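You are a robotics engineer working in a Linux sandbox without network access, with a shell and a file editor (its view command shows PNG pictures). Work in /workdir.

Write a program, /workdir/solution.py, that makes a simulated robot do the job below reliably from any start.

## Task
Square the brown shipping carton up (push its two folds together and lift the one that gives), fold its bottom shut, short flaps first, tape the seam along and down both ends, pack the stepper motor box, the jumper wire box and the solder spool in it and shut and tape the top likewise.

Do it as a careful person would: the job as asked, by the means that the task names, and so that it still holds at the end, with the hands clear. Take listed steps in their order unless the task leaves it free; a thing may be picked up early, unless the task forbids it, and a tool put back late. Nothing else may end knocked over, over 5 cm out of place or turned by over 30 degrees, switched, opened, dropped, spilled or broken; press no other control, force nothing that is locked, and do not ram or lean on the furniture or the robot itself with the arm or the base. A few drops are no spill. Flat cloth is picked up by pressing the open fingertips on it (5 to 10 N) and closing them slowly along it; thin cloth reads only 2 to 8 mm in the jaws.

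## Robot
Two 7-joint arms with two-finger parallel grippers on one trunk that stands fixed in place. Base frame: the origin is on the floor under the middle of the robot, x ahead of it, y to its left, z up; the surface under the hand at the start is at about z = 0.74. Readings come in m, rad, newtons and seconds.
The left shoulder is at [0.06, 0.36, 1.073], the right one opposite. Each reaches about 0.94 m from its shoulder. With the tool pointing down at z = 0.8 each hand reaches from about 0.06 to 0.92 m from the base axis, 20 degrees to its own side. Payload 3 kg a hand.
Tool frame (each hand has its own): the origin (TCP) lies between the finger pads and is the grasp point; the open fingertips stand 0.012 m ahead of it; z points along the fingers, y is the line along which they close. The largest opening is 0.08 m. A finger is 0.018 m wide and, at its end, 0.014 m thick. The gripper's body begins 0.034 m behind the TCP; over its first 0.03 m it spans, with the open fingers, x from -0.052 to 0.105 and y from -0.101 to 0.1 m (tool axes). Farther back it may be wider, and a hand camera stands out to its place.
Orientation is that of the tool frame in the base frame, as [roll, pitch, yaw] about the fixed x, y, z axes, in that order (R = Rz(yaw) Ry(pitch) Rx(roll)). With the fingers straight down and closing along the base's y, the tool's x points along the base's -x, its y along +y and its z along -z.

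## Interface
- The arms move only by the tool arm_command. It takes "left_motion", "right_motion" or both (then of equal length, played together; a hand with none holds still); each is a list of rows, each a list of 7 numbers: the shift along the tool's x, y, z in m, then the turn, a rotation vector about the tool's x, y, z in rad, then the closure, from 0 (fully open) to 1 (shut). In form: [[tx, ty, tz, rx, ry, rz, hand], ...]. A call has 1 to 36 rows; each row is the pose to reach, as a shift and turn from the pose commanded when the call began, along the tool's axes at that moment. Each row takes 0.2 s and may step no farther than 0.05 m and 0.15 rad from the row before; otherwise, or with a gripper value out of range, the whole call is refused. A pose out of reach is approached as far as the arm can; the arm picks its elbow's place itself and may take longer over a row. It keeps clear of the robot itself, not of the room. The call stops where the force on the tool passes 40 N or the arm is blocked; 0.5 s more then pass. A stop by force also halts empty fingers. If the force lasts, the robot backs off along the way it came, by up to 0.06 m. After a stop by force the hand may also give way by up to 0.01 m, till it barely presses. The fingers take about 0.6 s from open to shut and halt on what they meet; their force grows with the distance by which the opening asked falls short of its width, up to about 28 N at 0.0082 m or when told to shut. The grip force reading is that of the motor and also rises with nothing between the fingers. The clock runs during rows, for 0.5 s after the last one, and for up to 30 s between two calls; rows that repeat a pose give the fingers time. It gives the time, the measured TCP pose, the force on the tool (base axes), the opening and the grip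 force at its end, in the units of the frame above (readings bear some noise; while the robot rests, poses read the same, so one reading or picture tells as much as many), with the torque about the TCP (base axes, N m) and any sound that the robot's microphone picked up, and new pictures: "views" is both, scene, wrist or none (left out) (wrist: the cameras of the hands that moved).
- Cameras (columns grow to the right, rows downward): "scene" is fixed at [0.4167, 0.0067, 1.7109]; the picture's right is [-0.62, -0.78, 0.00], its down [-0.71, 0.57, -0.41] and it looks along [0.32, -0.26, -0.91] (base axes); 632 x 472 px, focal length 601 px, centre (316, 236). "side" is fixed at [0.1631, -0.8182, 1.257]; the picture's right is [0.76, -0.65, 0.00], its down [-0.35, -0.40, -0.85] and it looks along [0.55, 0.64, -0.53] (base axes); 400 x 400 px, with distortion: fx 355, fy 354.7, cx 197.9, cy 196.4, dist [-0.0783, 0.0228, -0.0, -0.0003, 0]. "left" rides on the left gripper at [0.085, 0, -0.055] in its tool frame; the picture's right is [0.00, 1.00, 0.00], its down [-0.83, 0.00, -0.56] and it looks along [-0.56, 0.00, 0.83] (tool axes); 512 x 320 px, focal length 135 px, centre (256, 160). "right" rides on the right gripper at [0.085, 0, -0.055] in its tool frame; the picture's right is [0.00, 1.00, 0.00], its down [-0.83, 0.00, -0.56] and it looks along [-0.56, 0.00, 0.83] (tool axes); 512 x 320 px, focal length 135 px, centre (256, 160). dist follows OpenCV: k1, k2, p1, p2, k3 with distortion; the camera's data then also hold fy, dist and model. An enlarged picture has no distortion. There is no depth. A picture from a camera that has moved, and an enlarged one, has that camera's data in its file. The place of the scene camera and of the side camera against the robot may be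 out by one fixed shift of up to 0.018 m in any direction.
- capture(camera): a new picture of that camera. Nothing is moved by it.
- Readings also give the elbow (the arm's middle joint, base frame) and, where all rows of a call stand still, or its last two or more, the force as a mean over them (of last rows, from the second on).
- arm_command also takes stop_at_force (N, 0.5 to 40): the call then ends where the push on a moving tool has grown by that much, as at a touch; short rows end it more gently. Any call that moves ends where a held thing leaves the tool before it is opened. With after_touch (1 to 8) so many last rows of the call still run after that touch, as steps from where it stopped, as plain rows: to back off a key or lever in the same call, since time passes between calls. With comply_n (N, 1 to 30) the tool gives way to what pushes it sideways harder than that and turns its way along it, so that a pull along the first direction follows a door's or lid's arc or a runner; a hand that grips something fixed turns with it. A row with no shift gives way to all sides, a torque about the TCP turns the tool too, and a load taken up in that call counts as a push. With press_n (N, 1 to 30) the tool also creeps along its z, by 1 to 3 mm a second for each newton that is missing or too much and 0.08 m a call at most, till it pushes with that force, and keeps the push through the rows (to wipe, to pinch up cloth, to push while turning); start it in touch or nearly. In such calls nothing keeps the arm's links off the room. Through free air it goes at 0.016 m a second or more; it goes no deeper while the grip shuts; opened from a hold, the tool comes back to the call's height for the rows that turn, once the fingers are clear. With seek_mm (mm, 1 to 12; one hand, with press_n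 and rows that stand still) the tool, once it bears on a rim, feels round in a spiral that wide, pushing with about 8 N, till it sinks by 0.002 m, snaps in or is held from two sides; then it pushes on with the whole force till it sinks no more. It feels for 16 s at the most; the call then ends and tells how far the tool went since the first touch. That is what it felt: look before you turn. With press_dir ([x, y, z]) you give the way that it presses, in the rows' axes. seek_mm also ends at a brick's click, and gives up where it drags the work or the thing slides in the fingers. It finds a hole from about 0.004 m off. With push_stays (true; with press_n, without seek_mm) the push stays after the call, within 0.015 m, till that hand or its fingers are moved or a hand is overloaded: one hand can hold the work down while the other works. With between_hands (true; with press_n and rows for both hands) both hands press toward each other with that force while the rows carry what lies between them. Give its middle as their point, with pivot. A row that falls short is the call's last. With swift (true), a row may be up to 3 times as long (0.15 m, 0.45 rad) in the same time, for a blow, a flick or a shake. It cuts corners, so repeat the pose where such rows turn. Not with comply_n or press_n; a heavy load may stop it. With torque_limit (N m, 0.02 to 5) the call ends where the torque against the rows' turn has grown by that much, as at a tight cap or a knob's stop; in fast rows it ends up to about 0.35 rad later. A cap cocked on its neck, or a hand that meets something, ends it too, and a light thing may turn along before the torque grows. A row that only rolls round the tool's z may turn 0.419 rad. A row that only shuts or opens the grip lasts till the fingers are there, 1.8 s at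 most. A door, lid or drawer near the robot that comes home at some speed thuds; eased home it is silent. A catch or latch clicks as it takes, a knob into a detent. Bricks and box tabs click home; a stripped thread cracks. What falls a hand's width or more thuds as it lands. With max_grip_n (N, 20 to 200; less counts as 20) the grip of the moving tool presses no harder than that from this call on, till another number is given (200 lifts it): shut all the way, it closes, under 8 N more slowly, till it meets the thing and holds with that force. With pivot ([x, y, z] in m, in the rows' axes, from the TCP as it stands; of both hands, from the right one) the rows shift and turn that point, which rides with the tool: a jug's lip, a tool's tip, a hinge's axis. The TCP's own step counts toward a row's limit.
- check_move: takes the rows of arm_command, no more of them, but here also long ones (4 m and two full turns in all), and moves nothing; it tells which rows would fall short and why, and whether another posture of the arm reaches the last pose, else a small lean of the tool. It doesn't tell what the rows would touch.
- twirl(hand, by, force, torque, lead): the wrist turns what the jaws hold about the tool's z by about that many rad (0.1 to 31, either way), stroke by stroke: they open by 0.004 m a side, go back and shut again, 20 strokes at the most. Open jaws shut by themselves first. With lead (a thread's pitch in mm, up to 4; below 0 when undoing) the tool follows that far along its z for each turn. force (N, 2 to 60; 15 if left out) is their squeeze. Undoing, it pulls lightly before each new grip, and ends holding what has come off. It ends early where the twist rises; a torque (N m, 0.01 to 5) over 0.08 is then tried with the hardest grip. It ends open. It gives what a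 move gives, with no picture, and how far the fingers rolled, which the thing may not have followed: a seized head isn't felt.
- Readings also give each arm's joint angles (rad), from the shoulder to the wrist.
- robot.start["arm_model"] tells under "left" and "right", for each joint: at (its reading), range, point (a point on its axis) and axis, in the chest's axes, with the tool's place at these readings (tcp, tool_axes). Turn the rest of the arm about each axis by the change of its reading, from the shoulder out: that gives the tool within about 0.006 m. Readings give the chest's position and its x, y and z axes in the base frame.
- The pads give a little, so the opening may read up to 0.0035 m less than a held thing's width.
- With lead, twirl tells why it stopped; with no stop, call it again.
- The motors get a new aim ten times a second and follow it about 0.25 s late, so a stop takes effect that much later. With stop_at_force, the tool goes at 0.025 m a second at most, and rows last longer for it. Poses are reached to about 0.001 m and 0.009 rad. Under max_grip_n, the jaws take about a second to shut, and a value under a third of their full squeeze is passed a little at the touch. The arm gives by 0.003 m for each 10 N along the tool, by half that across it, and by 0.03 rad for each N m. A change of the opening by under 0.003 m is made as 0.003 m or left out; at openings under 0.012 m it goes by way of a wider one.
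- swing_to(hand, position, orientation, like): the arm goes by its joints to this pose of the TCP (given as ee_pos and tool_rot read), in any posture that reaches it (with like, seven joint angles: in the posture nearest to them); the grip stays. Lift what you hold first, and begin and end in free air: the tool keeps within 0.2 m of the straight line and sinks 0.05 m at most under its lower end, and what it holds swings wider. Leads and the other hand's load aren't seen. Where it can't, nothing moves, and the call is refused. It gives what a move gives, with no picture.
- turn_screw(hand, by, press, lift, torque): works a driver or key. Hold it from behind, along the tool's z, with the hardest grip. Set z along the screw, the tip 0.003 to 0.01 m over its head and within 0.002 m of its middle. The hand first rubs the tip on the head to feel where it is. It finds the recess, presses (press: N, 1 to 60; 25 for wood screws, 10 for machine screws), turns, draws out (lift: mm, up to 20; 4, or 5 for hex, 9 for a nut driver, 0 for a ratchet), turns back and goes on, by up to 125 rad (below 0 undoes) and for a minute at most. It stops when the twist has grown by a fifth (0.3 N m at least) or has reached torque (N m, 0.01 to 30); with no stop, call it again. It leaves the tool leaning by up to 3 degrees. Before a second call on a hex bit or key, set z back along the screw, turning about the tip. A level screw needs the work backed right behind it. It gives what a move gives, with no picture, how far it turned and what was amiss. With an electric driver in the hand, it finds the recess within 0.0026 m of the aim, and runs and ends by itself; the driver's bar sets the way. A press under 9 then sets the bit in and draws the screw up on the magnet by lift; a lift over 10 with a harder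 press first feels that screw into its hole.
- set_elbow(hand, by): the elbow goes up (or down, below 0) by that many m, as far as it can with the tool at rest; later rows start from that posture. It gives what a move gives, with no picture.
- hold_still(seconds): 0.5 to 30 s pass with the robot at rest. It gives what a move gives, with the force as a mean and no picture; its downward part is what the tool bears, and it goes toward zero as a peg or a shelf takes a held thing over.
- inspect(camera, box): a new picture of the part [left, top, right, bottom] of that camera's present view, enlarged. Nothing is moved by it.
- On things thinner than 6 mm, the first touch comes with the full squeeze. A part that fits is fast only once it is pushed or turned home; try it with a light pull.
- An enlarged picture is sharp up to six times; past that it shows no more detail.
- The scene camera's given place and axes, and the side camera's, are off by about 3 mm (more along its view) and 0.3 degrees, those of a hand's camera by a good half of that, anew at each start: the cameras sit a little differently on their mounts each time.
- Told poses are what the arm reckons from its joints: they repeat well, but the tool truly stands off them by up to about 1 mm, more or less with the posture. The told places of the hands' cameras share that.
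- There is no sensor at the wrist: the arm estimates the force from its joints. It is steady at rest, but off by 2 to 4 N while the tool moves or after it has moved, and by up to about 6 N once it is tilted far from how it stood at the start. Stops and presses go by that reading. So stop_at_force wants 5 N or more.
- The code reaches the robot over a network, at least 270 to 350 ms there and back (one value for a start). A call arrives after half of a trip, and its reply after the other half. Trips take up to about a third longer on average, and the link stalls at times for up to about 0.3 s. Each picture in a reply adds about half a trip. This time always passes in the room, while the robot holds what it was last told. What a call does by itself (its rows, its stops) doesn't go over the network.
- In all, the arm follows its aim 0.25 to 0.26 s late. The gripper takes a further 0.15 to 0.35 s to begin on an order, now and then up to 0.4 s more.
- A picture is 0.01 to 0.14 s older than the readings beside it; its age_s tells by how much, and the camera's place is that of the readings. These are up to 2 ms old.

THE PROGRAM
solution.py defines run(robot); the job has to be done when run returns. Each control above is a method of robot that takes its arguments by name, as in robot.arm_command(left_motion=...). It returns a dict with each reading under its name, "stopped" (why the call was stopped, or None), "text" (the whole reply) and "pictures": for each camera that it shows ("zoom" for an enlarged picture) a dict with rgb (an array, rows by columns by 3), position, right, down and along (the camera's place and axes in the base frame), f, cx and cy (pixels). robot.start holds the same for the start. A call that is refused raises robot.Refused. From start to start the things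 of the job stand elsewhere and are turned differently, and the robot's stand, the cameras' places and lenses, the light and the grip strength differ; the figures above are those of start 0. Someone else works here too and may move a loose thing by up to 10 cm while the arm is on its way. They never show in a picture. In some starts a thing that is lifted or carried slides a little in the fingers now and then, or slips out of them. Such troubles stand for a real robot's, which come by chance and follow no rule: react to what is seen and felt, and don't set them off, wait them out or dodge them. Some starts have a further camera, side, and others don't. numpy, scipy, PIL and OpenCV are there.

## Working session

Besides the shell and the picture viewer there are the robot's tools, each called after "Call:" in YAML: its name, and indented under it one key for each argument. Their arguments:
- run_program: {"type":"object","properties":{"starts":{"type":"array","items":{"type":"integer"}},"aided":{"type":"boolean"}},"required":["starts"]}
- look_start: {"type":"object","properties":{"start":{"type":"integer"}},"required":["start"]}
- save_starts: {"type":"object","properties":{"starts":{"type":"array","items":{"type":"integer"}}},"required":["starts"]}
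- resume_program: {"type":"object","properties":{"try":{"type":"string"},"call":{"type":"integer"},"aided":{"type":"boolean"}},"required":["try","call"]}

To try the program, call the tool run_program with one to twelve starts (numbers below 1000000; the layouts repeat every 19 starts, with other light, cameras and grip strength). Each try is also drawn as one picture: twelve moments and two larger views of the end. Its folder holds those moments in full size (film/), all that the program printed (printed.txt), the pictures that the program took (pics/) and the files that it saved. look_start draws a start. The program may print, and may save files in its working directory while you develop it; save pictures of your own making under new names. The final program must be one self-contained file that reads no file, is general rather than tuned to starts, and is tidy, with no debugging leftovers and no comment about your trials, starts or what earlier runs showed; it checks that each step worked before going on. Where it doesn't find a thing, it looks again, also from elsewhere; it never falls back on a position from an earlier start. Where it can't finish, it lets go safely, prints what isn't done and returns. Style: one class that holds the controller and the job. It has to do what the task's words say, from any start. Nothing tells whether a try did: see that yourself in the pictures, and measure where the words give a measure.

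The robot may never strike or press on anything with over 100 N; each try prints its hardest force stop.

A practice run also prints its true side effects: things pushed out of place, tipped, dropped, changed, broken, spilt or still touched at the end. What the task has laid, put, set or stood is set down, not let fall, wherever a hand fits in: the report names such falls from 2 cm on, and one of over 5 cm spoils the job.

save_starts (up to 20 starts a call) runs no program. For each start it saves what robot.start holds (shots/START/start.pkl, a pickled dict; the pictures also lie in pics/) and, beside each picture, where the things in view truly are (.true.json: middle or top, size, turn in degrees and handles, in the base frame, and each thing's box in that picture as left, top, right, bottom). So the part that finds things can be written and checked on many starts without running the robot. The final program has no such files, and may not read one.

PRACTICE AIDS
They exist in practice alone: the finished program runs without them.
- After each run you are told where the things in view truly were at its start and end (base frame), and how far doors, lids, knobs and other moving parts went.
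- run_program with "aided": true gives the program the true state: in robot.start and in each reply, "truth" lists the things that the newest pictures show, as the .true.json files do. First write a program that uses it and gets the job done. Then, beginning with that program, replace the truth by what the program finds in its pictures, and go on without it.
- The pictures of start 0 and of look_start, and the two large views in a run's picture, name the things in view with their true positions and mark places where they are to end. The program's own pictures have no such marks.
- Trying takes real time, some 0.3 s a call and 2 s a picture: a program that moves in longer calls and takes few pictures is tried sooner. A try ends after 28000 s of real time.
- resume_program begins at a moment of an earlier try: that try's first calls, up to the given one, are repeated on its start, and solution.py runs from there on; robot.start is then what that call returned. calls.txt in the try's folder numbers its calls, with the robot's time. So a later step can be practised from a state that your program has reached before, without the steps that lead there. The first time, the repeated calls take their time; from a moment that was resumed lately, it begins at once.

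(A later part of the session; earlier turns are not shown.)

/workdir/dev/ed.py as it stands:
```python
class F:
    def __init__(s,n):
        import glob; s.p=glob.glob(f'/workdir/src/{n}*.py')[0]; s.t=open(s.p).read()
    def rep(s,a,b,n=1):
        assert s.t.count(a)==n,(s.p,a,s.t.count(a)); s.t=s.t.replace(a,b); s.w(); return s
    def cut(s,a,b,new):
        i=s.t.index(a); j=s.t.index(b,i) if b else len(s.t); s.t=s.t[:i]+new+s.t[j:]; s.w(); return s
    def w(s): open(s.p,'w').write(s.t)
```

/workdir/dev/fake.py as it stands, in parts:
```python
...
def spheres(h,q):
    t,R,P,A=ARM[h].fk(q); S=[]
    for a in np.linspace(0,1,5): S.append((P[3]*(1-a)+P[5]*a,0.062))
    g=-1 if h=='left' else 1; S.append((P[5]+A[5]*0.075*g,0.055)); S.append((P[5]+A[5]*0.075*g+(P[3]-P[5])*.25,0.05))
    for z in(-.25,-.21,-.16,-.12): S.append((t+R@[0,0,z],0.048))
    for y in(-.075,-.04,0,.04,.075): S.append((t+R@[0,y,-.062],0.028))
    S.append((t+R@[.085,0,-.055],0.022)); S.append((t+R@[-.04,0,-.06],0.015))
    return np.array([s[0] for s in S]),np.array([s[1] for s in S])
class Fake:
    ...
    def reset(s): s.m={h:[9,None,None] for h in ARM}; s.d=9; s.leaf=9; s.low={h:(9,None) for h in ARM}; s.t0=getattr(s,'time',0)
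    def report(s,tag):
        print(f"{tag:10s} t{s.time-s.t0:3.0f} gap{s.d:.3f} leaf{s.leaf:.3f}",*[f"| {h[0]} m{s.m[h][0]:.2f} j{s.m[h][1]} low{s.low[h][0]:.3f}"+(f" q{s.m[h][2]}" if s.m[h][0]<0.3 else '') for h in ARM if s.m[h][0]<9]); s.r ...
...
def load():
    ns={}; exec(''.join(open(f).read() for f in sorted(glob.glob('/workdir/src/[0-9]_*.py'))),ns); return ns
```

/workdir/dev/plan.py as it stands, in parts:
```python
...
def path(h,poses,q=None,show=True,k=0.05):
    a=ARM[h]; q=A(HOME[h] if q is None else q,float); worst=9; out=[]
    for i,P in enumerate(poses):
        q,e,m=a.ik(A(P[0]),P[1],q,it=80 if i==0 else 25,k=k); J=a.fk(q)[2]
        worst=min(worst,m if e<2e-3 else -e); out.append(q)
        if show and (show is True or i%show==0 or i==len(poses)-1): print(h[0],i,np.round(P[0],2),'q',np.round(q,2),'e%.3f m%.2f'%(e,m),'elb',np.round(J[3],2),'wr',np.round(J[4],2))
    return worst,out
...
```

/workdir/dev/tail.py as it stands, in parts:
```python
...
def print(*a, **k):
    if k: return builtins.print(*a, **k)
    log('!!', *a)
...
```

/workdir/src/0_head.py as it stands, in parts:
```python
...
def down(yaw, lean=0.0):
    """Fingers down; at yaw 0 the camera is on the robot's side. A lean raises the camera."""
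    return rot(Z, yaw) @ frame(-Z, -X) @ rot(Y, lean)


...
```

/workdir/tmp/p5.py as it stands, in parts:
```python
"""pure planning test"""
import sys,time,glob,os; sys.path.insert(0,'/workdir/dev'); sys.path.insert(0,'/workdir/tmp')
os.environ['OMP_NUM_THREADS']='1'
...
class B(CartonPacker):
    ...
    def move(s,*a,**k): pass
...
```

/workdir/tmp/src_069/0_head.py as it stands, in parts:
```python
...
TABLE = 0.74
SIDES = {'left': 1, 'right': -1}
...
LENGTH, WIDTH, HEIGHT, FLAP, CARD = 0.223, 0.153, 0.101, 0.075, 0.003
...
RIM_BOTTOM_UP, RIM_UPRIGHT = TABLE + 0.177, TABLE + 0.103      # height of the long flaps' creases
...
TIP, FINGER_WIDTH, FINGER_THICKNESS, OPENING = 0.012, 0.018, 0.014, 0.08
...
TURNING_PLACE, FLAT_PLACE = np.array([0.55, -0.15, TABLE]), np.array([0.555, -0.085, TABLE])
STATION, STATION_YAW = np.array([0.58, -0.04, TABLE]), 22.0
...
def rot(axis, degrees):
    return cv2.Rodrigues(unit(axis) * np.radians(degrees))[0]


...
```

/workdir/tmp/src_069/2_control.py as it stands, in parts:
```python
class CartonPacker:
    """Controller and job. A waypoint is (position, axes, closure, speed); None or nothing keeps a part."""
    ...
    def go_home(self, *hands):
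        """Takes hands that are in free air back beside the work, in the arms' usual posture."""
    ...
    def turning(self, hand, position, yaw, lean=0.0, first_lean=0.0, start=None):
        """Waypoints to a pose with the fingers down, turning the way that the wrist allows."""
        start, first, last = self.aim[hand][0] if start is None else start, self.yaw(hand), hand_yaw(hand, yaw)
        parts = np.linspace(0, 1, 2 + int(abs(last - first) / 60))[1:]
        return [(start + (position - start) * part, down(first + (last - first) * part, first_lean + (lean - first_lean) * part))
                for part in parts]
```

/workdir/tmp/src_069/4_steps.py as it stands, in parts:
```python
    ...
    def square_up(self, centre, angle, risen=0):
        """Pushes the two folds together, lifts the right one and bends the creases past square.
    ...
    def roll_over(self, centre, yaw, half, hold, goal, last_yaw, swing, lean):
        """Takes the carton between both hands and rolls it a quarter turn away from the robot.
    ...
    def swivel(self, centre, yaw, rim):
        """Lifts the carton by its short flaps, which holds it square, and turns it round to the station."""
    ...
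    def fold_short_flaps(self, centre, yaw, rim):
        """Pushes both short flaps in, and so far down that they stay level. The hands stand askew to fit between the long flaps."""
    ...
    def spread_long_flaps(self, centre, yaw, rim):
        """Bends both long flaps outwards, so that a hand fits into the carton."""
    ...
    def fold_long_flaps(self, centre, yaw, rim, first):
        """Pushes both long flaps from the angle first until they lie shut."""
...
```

```bash
cd /workdir && time timeout 570 python3 tmp/p5.py "[(s,0) for s in range(19,79)]"
```

```text
29.0 ju(0.74,0.11,154) so(0.70,-0.14,43) st(0.71,0.03,60): so[69 21]-30/25 st[80 19]-90/0 >lju[71 12] >lju[68 11] st[77  7]-30/0 ju[80 21]-195/25 || t46
32.0 ju(0.80,0.10,-175) so(0.97,0.19,172) st(0.72,-0.06,16): ju[78 20]-180/25 st[74  7]-135/25 FAIL a thing to pack is out of reach t6
39.0 ju(0.51,0.15,-71) so(0.66,0.03,-148) st(0.73,0.18,70): >lju[54 15] >lju[57 15] so[81 21]-195/15 >lju[60 16] st[76  8]-30/0 ju[71 20]-180/25 || t21
46.0 ju(0.45,0.15,88) so(0.73,0.19,132) st(0.57,0.12,-2): st[76  8]-30/0 >lju[48 15] >lju[51 15] >lju[54 15] >lju[57 15] >lju[60 15] so[69 21]-165/25 ju[80 21]-195/25 || t19
fails 1 of 60 mean steps 3.3666666666666667 slides 29
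real	3m23.295s
user	6m38.014s
sys	0m0.157s
```

```bash
cd /workdir && time timeout 570 python3 tmp/p5.py "[(s,k) for s in range(19) for k in (1,2,4,6)]"
```

```text
 0.6 ju[78 20]-180/25 so[68 21]-15/25 st[74  7]-135/25 || MOVEDso[62 15]-165 FAIL a thing to pack is out of reach t4
 2.4 ju[78 20]-180/25 so[68 21]-15/25 >lst[80  7] st[74  7]-135/25 || MOVEDju[77 14]-180 >lju[78 17] ju[79 21]-180/0 t11
 6.2 ju[78 21]-195/25 >lst[56  9] >lst[59  9] so[68 21]-15/25 st[76  8]-30/0 || MOVEDju[84 17]-375 >lju[79 20] ju[79 21]-180/0 t15
 8.1 MOVEDju[83 -1]87 >lju[75  7] >lju[70 10] st[77  9]-15/0 >lju[70 16] ju[77 20]-195/25 so[68 21]-15/25 || t15
16.2 so[69 21]-165/25 ju[80 21]-195/25 >lst[84 10] st[74  7]-135/25 || MOVEDju[79 14]-375 >lju[79 20] ju[80 21]-195/35 t18
16.6 so[69 21]-165/25 ju[80 21]-195/25 >lst[84 10] st[74  7]-135/25 || MOVEDju[87 17]-375 >lju[81 17] ju[79 21]-180/0 t18
fails 1 of 76 mean steps 3.763157894736842 slides 57
real	3m45.621s
user	7m25.243s
sys	0m0.195s
```

```bash
cd /workdir
grep -a "leant" runs/057_start[67]/log.txt | head -3 | cut -c1-260; cat > tmp/f5.py <<'P'
import sys; sys.path.insert(0,'/workdir/dev')
from fake import *
ns=load(); globals().update({k:v for k,v in ns.items() if k[0]!='_'})
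class B(CartonPacker):
    def confirm(s,*a): return 0*Z
    def force(s,h): return Y*(9 if h=='left' else 0)*s.__dict__.setdefault('k',iter(np.tile([0,0,1,1],99))).__next__() if getattr(s,'ro',0) else 0*Z
    def roll(s,*a): s.ro=1; s.k=iter([0,0,1,1]); s.roll_over(*a); s.ro=0
r=Fake(ns); b=B(r); S=STATION
def done(t): r.report(t); b.go_home(); r.reset()
b.square_up(FLAT_PLACE,90); done('square')
c=FLAT_PLACE+np.array([0,.073,0])
b.roll(c+Z*.0785,0,.113,Z*.042,S+Z*.126,0,.165,0); done('flip1')
b.swivel(S,90,RIM_BOTTOM_UP); done('swivel')
for rim in (RIM_BOTTOM_UP,RIM_UPRIGHT):
    b.fold_short_flaps(S,22,rim); done('short')
    b.fold_long_flaps(S,22,rim,-6 if rim>.9 else -60); done('long')
b.roll(S+Z*.126,22,.078,Z*0,S+Z*.113,22,.182,15); r.report('2a')
b.roll(S+Z*.113,22,.078,Z*.01-X*.03,S+Z*.052,22,.14,15); done('2b')
b.spread_long_flaps(S,22,RIM_UPRIGHT); done('spread')
P
python3 tmp/f5.py
```

```text
runs/057_start6/log.txt:#167 t282 fold_short_f |l e[-1,-2,2] F[-2,-1,7] gap0.0 |r e[2,1,3] F[3,1,6] gap0.0 the right wrist leant on something, up to 5 N
runs/057_start7/log.txt:#132 t204 fold_short_f |l e[-1,-2,2] F[-1,-4,5] |r e[2,1,3] F[1,3,6] the right wrist leant on something, up to 5 N
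square     t 29 gap0.074 leaf0.157 | l m0.54 j4 low0.821 | r m0.49 j4 low0.827
flip1      t 15 gap0.308 leaf0.120 | l m0.51 j4 low0.812 | r m0.50 j4 low0.812
swivel     t 15 gap0.012 leaf0.132 | l m0.62 j4 low1.045 | r m0.51 j4 low1.045
short      t 20 gap-0.015 leaf0.098 | l m0.59 j4 low0.960 | r m0.47 j4 low0.960
long       t 13 gap0.031 leaf0.163 | l m0.56 j4 low0.951 | r m0.57 j4 low0.951
short      t 20 gap-0.014 leaf0.072 | l m0.58 j4 low0.886 | r m0.42 j4 low0.886
long       t 12 gap0.031 leaf0.097 | l m0.52 j4 low0.859 | r m0.56 j4 low0.859
2a         t 15 gap0.194 leaf0.097 | l m0.27 j5 low0.818 q[ 0.31  0.51  0.09  2.4   2.59  1.35 -1.49] | r m0.53 j4 low0.818
2b         t 15 gap0.194 leaf0.075 | l m0.33 j4 low0.799 | r m0.80 j2 low0.799
spread     t 11 gap0.033 leaf0.123 | l m0.54 j4 low0.900 | r m0.51 j4 low0.900
```

```bash
cd /workdir && cat > tmp/f6.py <<'P'
import sys; sys.path.insert(0,'/workdir/dev')
from fake import *
ns=load(); globals().update({k:v for k,v in ns.items() if k[0]!='_'})
np.set_printoptions(precision=3)
def hands(inward,height,lean=6,yaw=22,rim=RIM_BOTTOM_UP,tilt=9,ask=-38,off=.012):
    poses=[]
    for side,l in zip(SIDES.values(),np.broadcast_to(lean,2)):
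        tool = rot(Z, yaw) @ rot(Y, side * l) @ rot(X, -side * tilt) @ down(ask - side * 90)
        tips = np.array([side * (LENGTH / 2 - inward), -side * off, rim - TABLE - CARD + height])
        poses.append((STATION + rot(Z, yaw) @ tips - tool @ Z * TIP, tool, 1))
    return poses
def gap(tag,P,yaw=22,ask=-38):
    r=Fake(ns); b=CartonPacker(r)
    b.move(**{h:b.turning(h,p[0]+Z*.1,yaw+ask-SIDES[h]*90)+[p] for h,p in zip(SIDES,P)})
    (a,ra),(c,rc)=spheres('left',r.q['left']),spheres('right',r.q['right']); d=np.linalg.norm(a[:,None]-c,axis=2)-ra[:,None]-rc
    i,j=np.unravel_index(d.argmin(),d.shape); print(tag,'gap %.3f'%d.min(),i,a[i],j,c[j],'| without bulges %.3f'%np.delete(np.delete(d,[5,6],0),[5,6],1).min())
gap('mid',hands(.039,-.022)); gap('deep',hands(.029,-.036,-3))
for l in ((-3,6),(6,-3),(-3,12),(12,-3),0,2): gap(f'lean{l}',hands(.029,-.036,l))
for t in (13,17): gap(f'tilt{t}',hands(.029,-.036,-3,tilt=t))
for y in (16,28,34): gap(f'yaw{y}',hands(.029,-.036,-3,yaw=y),y)
gap('mirror',hands(.029,-.036,-3,tilt=-9,ask=38,off=-.012),ask=38)
P
python3 tmp/f6.py
```

```text
mid gap 0.007 5 [0.545 0.004 1.114] 8 [ 0.5   -0.097  1.11 ] | without bulges 0.035
deep gap -0.009 5 [0.523 0.006 1.082] 9 [ 0.517 -0.081  1.048] | without bulges 0.033
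lean(-3, 6) gap 0.005 5 [0.523 0.006 1.082] 9 [ 0.493 -0.091  1.047] | without bulges 0.043
lean(6, -3) gap -0.003 5 [0.554 0.007 1.1  ] 8 [ 0.523 -0.088  1.097] | without bulges 0.043
lean(-3, 12) gap 0.017 5 [0.523 0.006 1.082] 9 [ 0.476 -0.098  1.044] | without bulges 0.050
lean(12, -3) gap 0.010 5 [0.577 0.01  1.109] 8 [ 0.523 -0.088  1.097] | without bulges 0.050
lean0 gap -0.003 5 [0.533 0.006 1.088] 8 [ 0.512 -0.092  1.097] | without bulges 0.040
lean2 gap 0.004 5 [0.54  0.006 1.093] 8 [ 0.505 -0.095  1.097] | without bulges 0.045
tilt13 gap 0.010 5 [0.518 0.016 1.077] 9 [ 0.522 -0.092  1.045] | without bulges 0.037
tilt17 gap 0.018 5 [0.513 0.024 1.072] 5 [ 0.433 -0.065  1.117] | without bulges 0.041
yaw16 gap -0.020 5 [ 0.527 -0.     1.083] 8 [ 0.518 -0.081  1.097] | without bulges 0.033
yaw28 gap 0.002 5 [0.518 0.012 1.08 ] 9 [ 0.522 -0.088  1.048] | without bulges 0.033
yaw34 gap 0.014 5 [0.512 0.018 1.079] 9 [ 0.527 -0.094  1.048] | without bulges 0.033
mirror gap -0.065 5 [ 0.539 -0.027  1.097] 8 [ 0.506 -0.046  1.097] | without bulges 0.002
```

```bash
cd /workdir && python3 - <<'P'
import sys; sys.path.insert(0,'dev')
from ed import F
F('4').rep("def hands(inward, height, lean=6):","def hands(inward, height, lean=6, apart=9):").rep("rot(X, -side * 9)","rot(X, -side * apart)").rep("hands(0.039, -0.022), hands(0.034, -0.032, 2), hands(0.029, -0.036, -3)]","hands(0.039, -0.022, 6, 10), hands(0.034, -0.032, 2, 12), hands(0.029, -0.036, -3, 13)]")
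P
for r in runs/05[0-7]*/log.txt runs/04[5-9]*/log.txt; do grep -a -B1 -A12 "has been moved" $r | grep -a "has been moved\|^   [ms][0-9]" | awk -v r=$r '/has been moved/{print r, prev; c=3; next} c>0&&/ s[0-9]|d[2-9][0-9] |d1[0-9][0-9] /{print "      ->",$0; c=0} {prev=$0}' | cut -c6-150; done | head -50
```

```text
057_start10/log.txt    m22 take l q93 (0.753,0.014,266) d61 jumper w err(-1,2,-1.3)
 ->    m29 loca l q24 (0.760,0.016,88) d68 jumper w err(-1,1,-179.0)
057_start5/log.txt    m289 take l q40 (0.670,0.298,-180) d140 jumper w err(-148,164,-2.5)
 ->    s299 scene q95 (0.823,0.134,183) jumper w err(1,7,0.5)
046_start0/log.txt    m179 conf lr q96 (0.530,-0.037,88,90) d99 lying_ca err(-49,3,-2.1) T bw:91
 ->    m185 find lr q91 (0.629,-0.042,88,91) d80 lying_ca err(50,-3,-1.9) T bw:91
046_start0/log.txt    m188 conf lr q96 (0.528,-0.037,88,91) d101 lying_ca err(-51,3,-1.9) T bw:91
 ->    m194 find lr q91 (0.629,-0.042,88,91) d79 lying_ca err(50,-3,-2.1) T bw:91
046_start0/log.txt    m197 conf lr q96 (0.529,-0.036,88,91) d99 lying_ca err(-50,3,-2.1) T bw:91
 ->    m203 find lr q91 (0.628,-0.042,88,91) d79 lying_ca err(49,-2,-1.9) T bw:91
046_start0/log.txt    m206 conf lr q96 (0.529,-0.036,88,91) d100 lying_ca err(-50,3,-1.9) T bw:91
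 ->    m212 find lr q91 (0.629,-0.043,89,90) d80 lying_ca err(50,-3,-1.5) T bw:91
046_start0/log.txt    m215 conf lr q96 (0.529,-0.037,89,90) d100 lying_ca err(-50,3,-1.5) T bw:91
 ->    m221 find lr q91 (0.628,-0.044,88,92) d79 lying_ca err(49,-4,-2.1) T bw:91
046_start0/log.txt    m224 conf lr q96 (0.529,-0.036,88,92) d99 lying_ca err(-50,3,-2.1) T bw:91
047_start1/log.txt    m37 take l q33 (0.504,0.134,0) d2 solder s err(-1,1,0.0)
047_start1/log.txt    m47 take l q31 (0.504,0.134,0) d2 solder s err(-1,1,0.0)
047_start1/log.txt    m57 take l q28 (0.504,0.135,0) d2 solder s err(-1,2,0.0)
047_start1/log.txt    m67 take l q27 (0.504,0.135,0) d3 solder s err(-1,2,0.0)
047_start1/log.txt    m77 take l q29 (0.504,0.135,0) d2 solder s err(-1,2,0.0)
047_start1/log.txt    m87 take l q30 (0.504,0.135,0) d2 solder s err(-1,2,0.0)
047_start3/log.txt    m63 take l q22 (0.550,0.086,153) d4 stepper  err(2,4,-0.2)
047_start3/log.txt    m73 take l q23 (0.549,0.086,153) d4 stepper  err(1,4,-0.1)
047_start3/log.txt    m83 take l q23 (0.549,0.085,153) d3 stepper  err(1,3,-0.3)
047_start3/log.txt    m93 take l q23 (0.550,0.087,153) d5 stepper  err(2,5,-0.0)
047_start3/log.txt    m103 take l q22 (0.549,0.085,153) d4 stepper  err(1,3,-0.1)
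047_start3/log.txt    m113 take l q22 (0.549,0.085,153) d3 stepper  err(1,3,-0.2)
```

```bash
cd /workdir; wc -l src/*; cat dev/build.sh; cat dev/final.sh; cat dev/j.py; cat dev/tail.py; cat dev/g.sh
```

```text
  193 src/0_head.py
  155 src/1_sight.py
  134 src/2_control.py
  167 src/3_vision.py
  311 src/4_steps.py
  174 src/5_items.py
  181 src/6_job.py
    4 src/7_run.txt
 1319 total
#!/bin/bash
# build.sh exp.py [try call] : dev build of solution.py
cd /workdir
python3 - "$@" <<'P'
import sys,glob,pickle
s=''.join(open(f).read() for f in sorted(glob.glob('src/[0-9]_*.py')))
R={}
if len(sys.argv)>2:
    st=pickle.load(open(glob.glob(f'runs/{sys.argv[2]}*/states.pkl')[0],'rb')); n=int(sys.argv[3]); R={'n':n,'state':st[n]}
s+=f'\n\nRESUME={R!r}\n'+open('dev/tail.py').read()+open(sys.argv[1]).read()
open('solution.py','w').write(s); compile(s,'s','exec')
P
#!/bin/bash
cd /workdir; cat src/[0-9]_*.py src/7_run.txt > solution.py; python3 -m py_compile solution.py; wc solution.py
def main(b): b.job()


# ======================= development harness =======================
import sys, pickle, traceback
np.set_printoptions(precision=4, suppress=True, linewidth=200)
LOG = open('log.txt', 'w')
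def log(*a): print(*a, file=LOG, flush=True)
A = np.array
class Dev(CartonPacker):
    def __init__(s, robot):
        s.T = {}; s.stage_no = 0; s.n = RESUME.get('n', 0); s.states = {}; s.pend = None
        super().__init__(robot)
        s.__dict__.update(pickle.loads(RESUME['state']) if RESUME else {})
        if RESUME and 'gun_home' not in pickle.loads(RESUME['state']): s.gun = None
        s.note(robot.start)
        for c in s.cameras.values(): c.setdefault('shift', np.zeros(3))
    def note(s, o):
        for t in o.get('truth', []) or []: s.T[t['name'].replace('brown shipping carton', 'c')] = dict(t, n=s.n)
    def save(s):
        s.states[s.n] = pickle.dumps({k: v for k, v in s.__dict__.items() if k not in ('robot', 'reading', 'T', 'n', 'states', 'pend', 'views', 'sought', 'vlog')})
        if s.pend:
            tag, hs, o = s.pend; s.pend = None
            extra = [l[:120] for l in o['text'].split('\n') if l and not l.startswith(('time_s', 'left_', 'right_', 'chest', 'left joints', 'right joints', 'stops so far'))]
            out = f"#{s.n} t{o['time_s']:.0f} {tag}"
            for h in hs:
                e = np.round((s.pose(h)[0] - s.aim[h][0]) * 1000).astype(int); q = A(o[h + '_joint angles'])
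                lo, hi = A(s.robot.start.get('arm_model', LIM)[h]['range']).T if False else LIM
                m = np.minimum(q - lo, hi - q)
                out += f" |{h[0]} e{e.tolist()} F{np.round(o[h + '_force']).astype(int).tolist()}" + (f" gap{o[h + '_finger_gap'] * 1000:.1f}" if o[h + '_grasp_force'] > 5 else '') + (f" LIM q{np.round(q, 2).tolist()}" if m.min() < .15 else '')
            log(out.replace(', ', ','), *extra)
    def call(s, control, **k):
        s.save(); s.n += 1
        if s.n == RESUME.get('n', 0) + 760: raise SystemError('call cap')
        try: o = super().call(control, **k)
        except Exception as e:
            log('#', s.n, 'REFUSED', control, str(e)[:300]); raise
        if o.get('pictures'): s.note(o)
        if control in ('arm_command', 'swing_to'):
            tag = [f.name for f in traceback.extract_stack() if f.name not in ('call', 'move', 'move_both', 'move_hand', 'carry', 'swing', 'grip', '<listcomp>', '<lambda>')][-1]
            s.pend = (tag[:12], [h for h in SIDES if h + '_motion' in k or k.get('hand') == h], o)
        return o
    def finish(s):
        s.save(); pickle.dump(s.states, open('states.pkl', 'wb'))
    def peek(s, *cams, tag=''):
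        n0 = s.n + 1
        for c in cams or ('scene',): s.call('capture', camera=c)
        new = {k: t for k, t in s.T.items() if t['n'] >= n0}
        log('   PEEK', s.n, tag, ' '.join(''.join(w[0] for w in k.split()[1:]) + ':%.0f' % t['now'] for k, t in sorted(new.items()) if 'now' in t),
            *[f"{k[:8]}:{t.get('centre', t.get('top'))} y{t.get('yaw')}" + (f" t{t['tilt']}" if t.get('tilt') else '') for k, t in new.items() if k == 'c inside' or ('I' in tag and k in SIZES) or ('G' in tag and 'tape' in k)])
        return new
    def true_flat(s):
        new = s.peek('scene')
        if 'c back wall' not in new: new.update(s.peek('right', 'left'))
        a = A(new['c back wall']['pivot']); u = unit(np.cross(A(new['c back wall']['axis']) * [1, 1, 0], Z)); a[2] = TABLE
        log('   flat', a + .185 * u, np.degrees(np.arctan2(u[1], u[0])))
        return a + 0.185 * u, np.degrees(np.arctan2(u[1], u[0]))
    def true_box(s, near, tag=''):
        t = s.peek('scene', tag=tag)['c inside']
        return A([*t['top'][:2], TABLE]), near + wrap(t['yaw'] - near, 180)
    def true_side(s):
        new = s.peek('scene'); t = new['c inside']; a = wrap(t['yaw'] + 90, 180)
        c = A([*t['top'][:2], TABLE]) + rot(Z, a) @ A([.045, -.0765 * cos(180 - s.T['c back wall']['now']), 0])
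        log('   side', c, a); return c, a
    def zoom(s, cam, p, size):
        if cam in SIDES or not hasattr(s, 'cam_' + cam):
            c = s.call('capture', camera=cam)['pictures'][cam]; setattr(s, 'cam_' + cam, dict(c, rgb=np.zeros(c['rgb'].shape[:2] + (0,))))
        c = getattr(s, 'cam_' + cam)
        d = A(p) - c['position']; z = d @ c['along']; u = c['cx'] + c['f'] * (d @ c['right']) / z; v = c['cy'] + c['f'] * (d @ c['down']) / z; r = c['f'] * size / z / 2
        H, W = c['rgb'].shape[:2]
        return s.call('inspect', camera=cam, box=[int(max(0, u - r)), int(max(0, v - r)), int(min(W, u + r)), int(min(H, v + r))])
    def tr(s, model, found):
        """truth against a fit"""
        T = {k: t for k, t in s.T.items() if t['n'] >= s.n - 2}; fn = getattr(model, 'func', model).__name__
        try:
            if fn == 'resting_gun':
                w = T['red tape gun']; name = GUN; per = 360; d = A(w['centre']) - w['handles'][0]; yaw = w['yaw']
                if found[3] == 180: yaw = np.degrees(np.arctan2(d[1], d[0])) + 10.9
                t = (*(w['handles'][0] + rot(Z, yaw) @ rot(Y, -found[4]) @ rot(X, found[3]) @ A([.125, .029, 0]))[:2], yaw); extra = f" tilt{w['tilt']} dz{d[2] * 1e3:.0f}" if w['tilt'] or found[3] else ''
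            elif fn == 'placed':
                name = [k for k, v in [*LOOKS.items(), *HUES.items()] if v is model.args[0]][0]
                if name == FLAT:
                    w = T['c back wall']; a = A(w['pivot']); u = unit(np.cross(A(w['axis']) * [1, 1, 0], Z)); t = (*(a + .185 * u)[:2], np.degrees(np.arctan2(u[1], u[0]))); per = 180
                elif name == ON_END: return name
                else: w = T[name]; t = (*w['centre'][:2], w['yaw'] - 90); per = 1 if name == SPOOL else 360
                extra = f" tilt{w['tilt']}" if w.get('tilt') else ''
            else:
                name = fn[:8]; per = 180; extra = ' T ' + ' '.join(''.join(w[0] for w in k.split()[1:]) + ':%.0f' % t['now'] for k, t in sorted(T.items()) if 'now' in t and (k == 'c back wall' or abs(t['now']) > 1.5 and 'flap' in k and abs(t['now'] - 90) > .7))
                ws = [t for k, t in T.items() if 'wall' in k]; b = T['c back wall']; c = T['c']
                t = (*((A(b['centre']) + c['centre']) / 2)[:2], c['yaw'])
            return f"{name[:8]} err({(found[0] - t[0]) * 1e3:.0f},{(found[1] - t[1]) * 1e3:.0f},{wrap(found[2] - t[2], per):.1f}){extra}"
        except KeyError:
            if fn == 'resting_gun': return GUN
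            if fn != 'placed' and 'c inside' in T:
                w = T['c inside']; return f"{name} err~({(found[0] - w['top'][0]) * 1e3:.0f},{(found[1] - w['top'][1]) * 1e3:.0f},{wrap(found[2] - w['yaw'], 180):.1f}){extra}"
            return name[:8] + (extra if fn != 'placed' else '')
    def measure(s, model, guess, steps, cameras, screens=()):
        f, q = super().measure(model, guess, steps, cameras, screens)
        who = traceback.extract_stack()[-2].name
        log(f"   m{s.n} {who[:4]} {''.join(c[0] for c in cameras)} q{q * 100:.0f} ({f[0]:.3f},{f[1]:.3f},{','.join('%.0f' % v for v in f[2:])}) d{np.hypot(*(f[:2] - np.atleast_2d(guess)[0][:2])) * 1e3:.0f}", s.tr(model, f))
        if os.environ.get('DRAW', '1'):
            ims = []
            for v in s.views:
                im = np.ascontiguousarray(v['rgb'][..., ::-1]); im[v['free'] == 0] //= 2
                for _, parts in model(*f): cv2.drawContours(im, cv2.findContours(silhouette(v, parts), cv2.RETR_LIST, cv2.CHAIN_APPROX_NONE)[0], -1, (0, 255, 255), 1)
                ims.append(cv2.resize(im, (400, 250)))
            if ims: cv2.imwrite(f'm{s.n:03d}.jpg', np.hstack(ims))
        return f, q
    def search(s, model, rest, steps, camera, screens):
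        f, q = super().search(model, rest, steps, camera, screens)
        log(f"   s{s.n} {camera} q{q * 100:.0f}", '' if f is None else f"({f[0]:.3f},{f[1]:.3f},{','.join('%.0f' % v for v in f[2:])}) " + s.tr(model, f)); return f, q
    def job(s, last=99):
        if not s.cameras: s.go_home(); s.learn_cameras()
        st = s.stages()
        for i in range(s.stage_no, min(last, len(st))):
            s.stage_no = i; s.save(); log(f'== {i} {st[i][0]} @{s.n} t{s.reading["time_s"]:.0f}'); s.see_through(st[i][1])
        s.stage_no = i + 1; s.go_home(); log('== DONE', s.n)
import os, builtins
def print(*a, **k):
    if k: return builtins.print(*a, **k)
    log('!!', *a)
LIM = A([[-2.86, -1.73, -2.86, 0.1, -2.86, -0.58, -3.65], [2.86, 1.73, 2.86, 3.04, 2.86, 3.12, 2.08]])
def run(robot):
    b = Dev(robot)
    try: main(b)
    except Exception:
        log(traceback.format_exc()[-500:]); b.peek('scene', 'left', 'right', tag='IG')
    finally: b.finish()
#!/bin/bash
# short log of a gun test
grep -av "^#[0-9]* t[0-9]* [a-z_]* \(|[lr] e\[[-0-9,]*\] F\[-\?[0-9],-\?[0-9],-\?[0-9]\]\( gap[0-9.]*\)\? \?\)*$" runs/$1*/log.txt | grep -av "^  File\|^    [a-z~^]\|^     *[~^]\| q0 $" | sed 's/tape gun //' | cut -c1-140
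```

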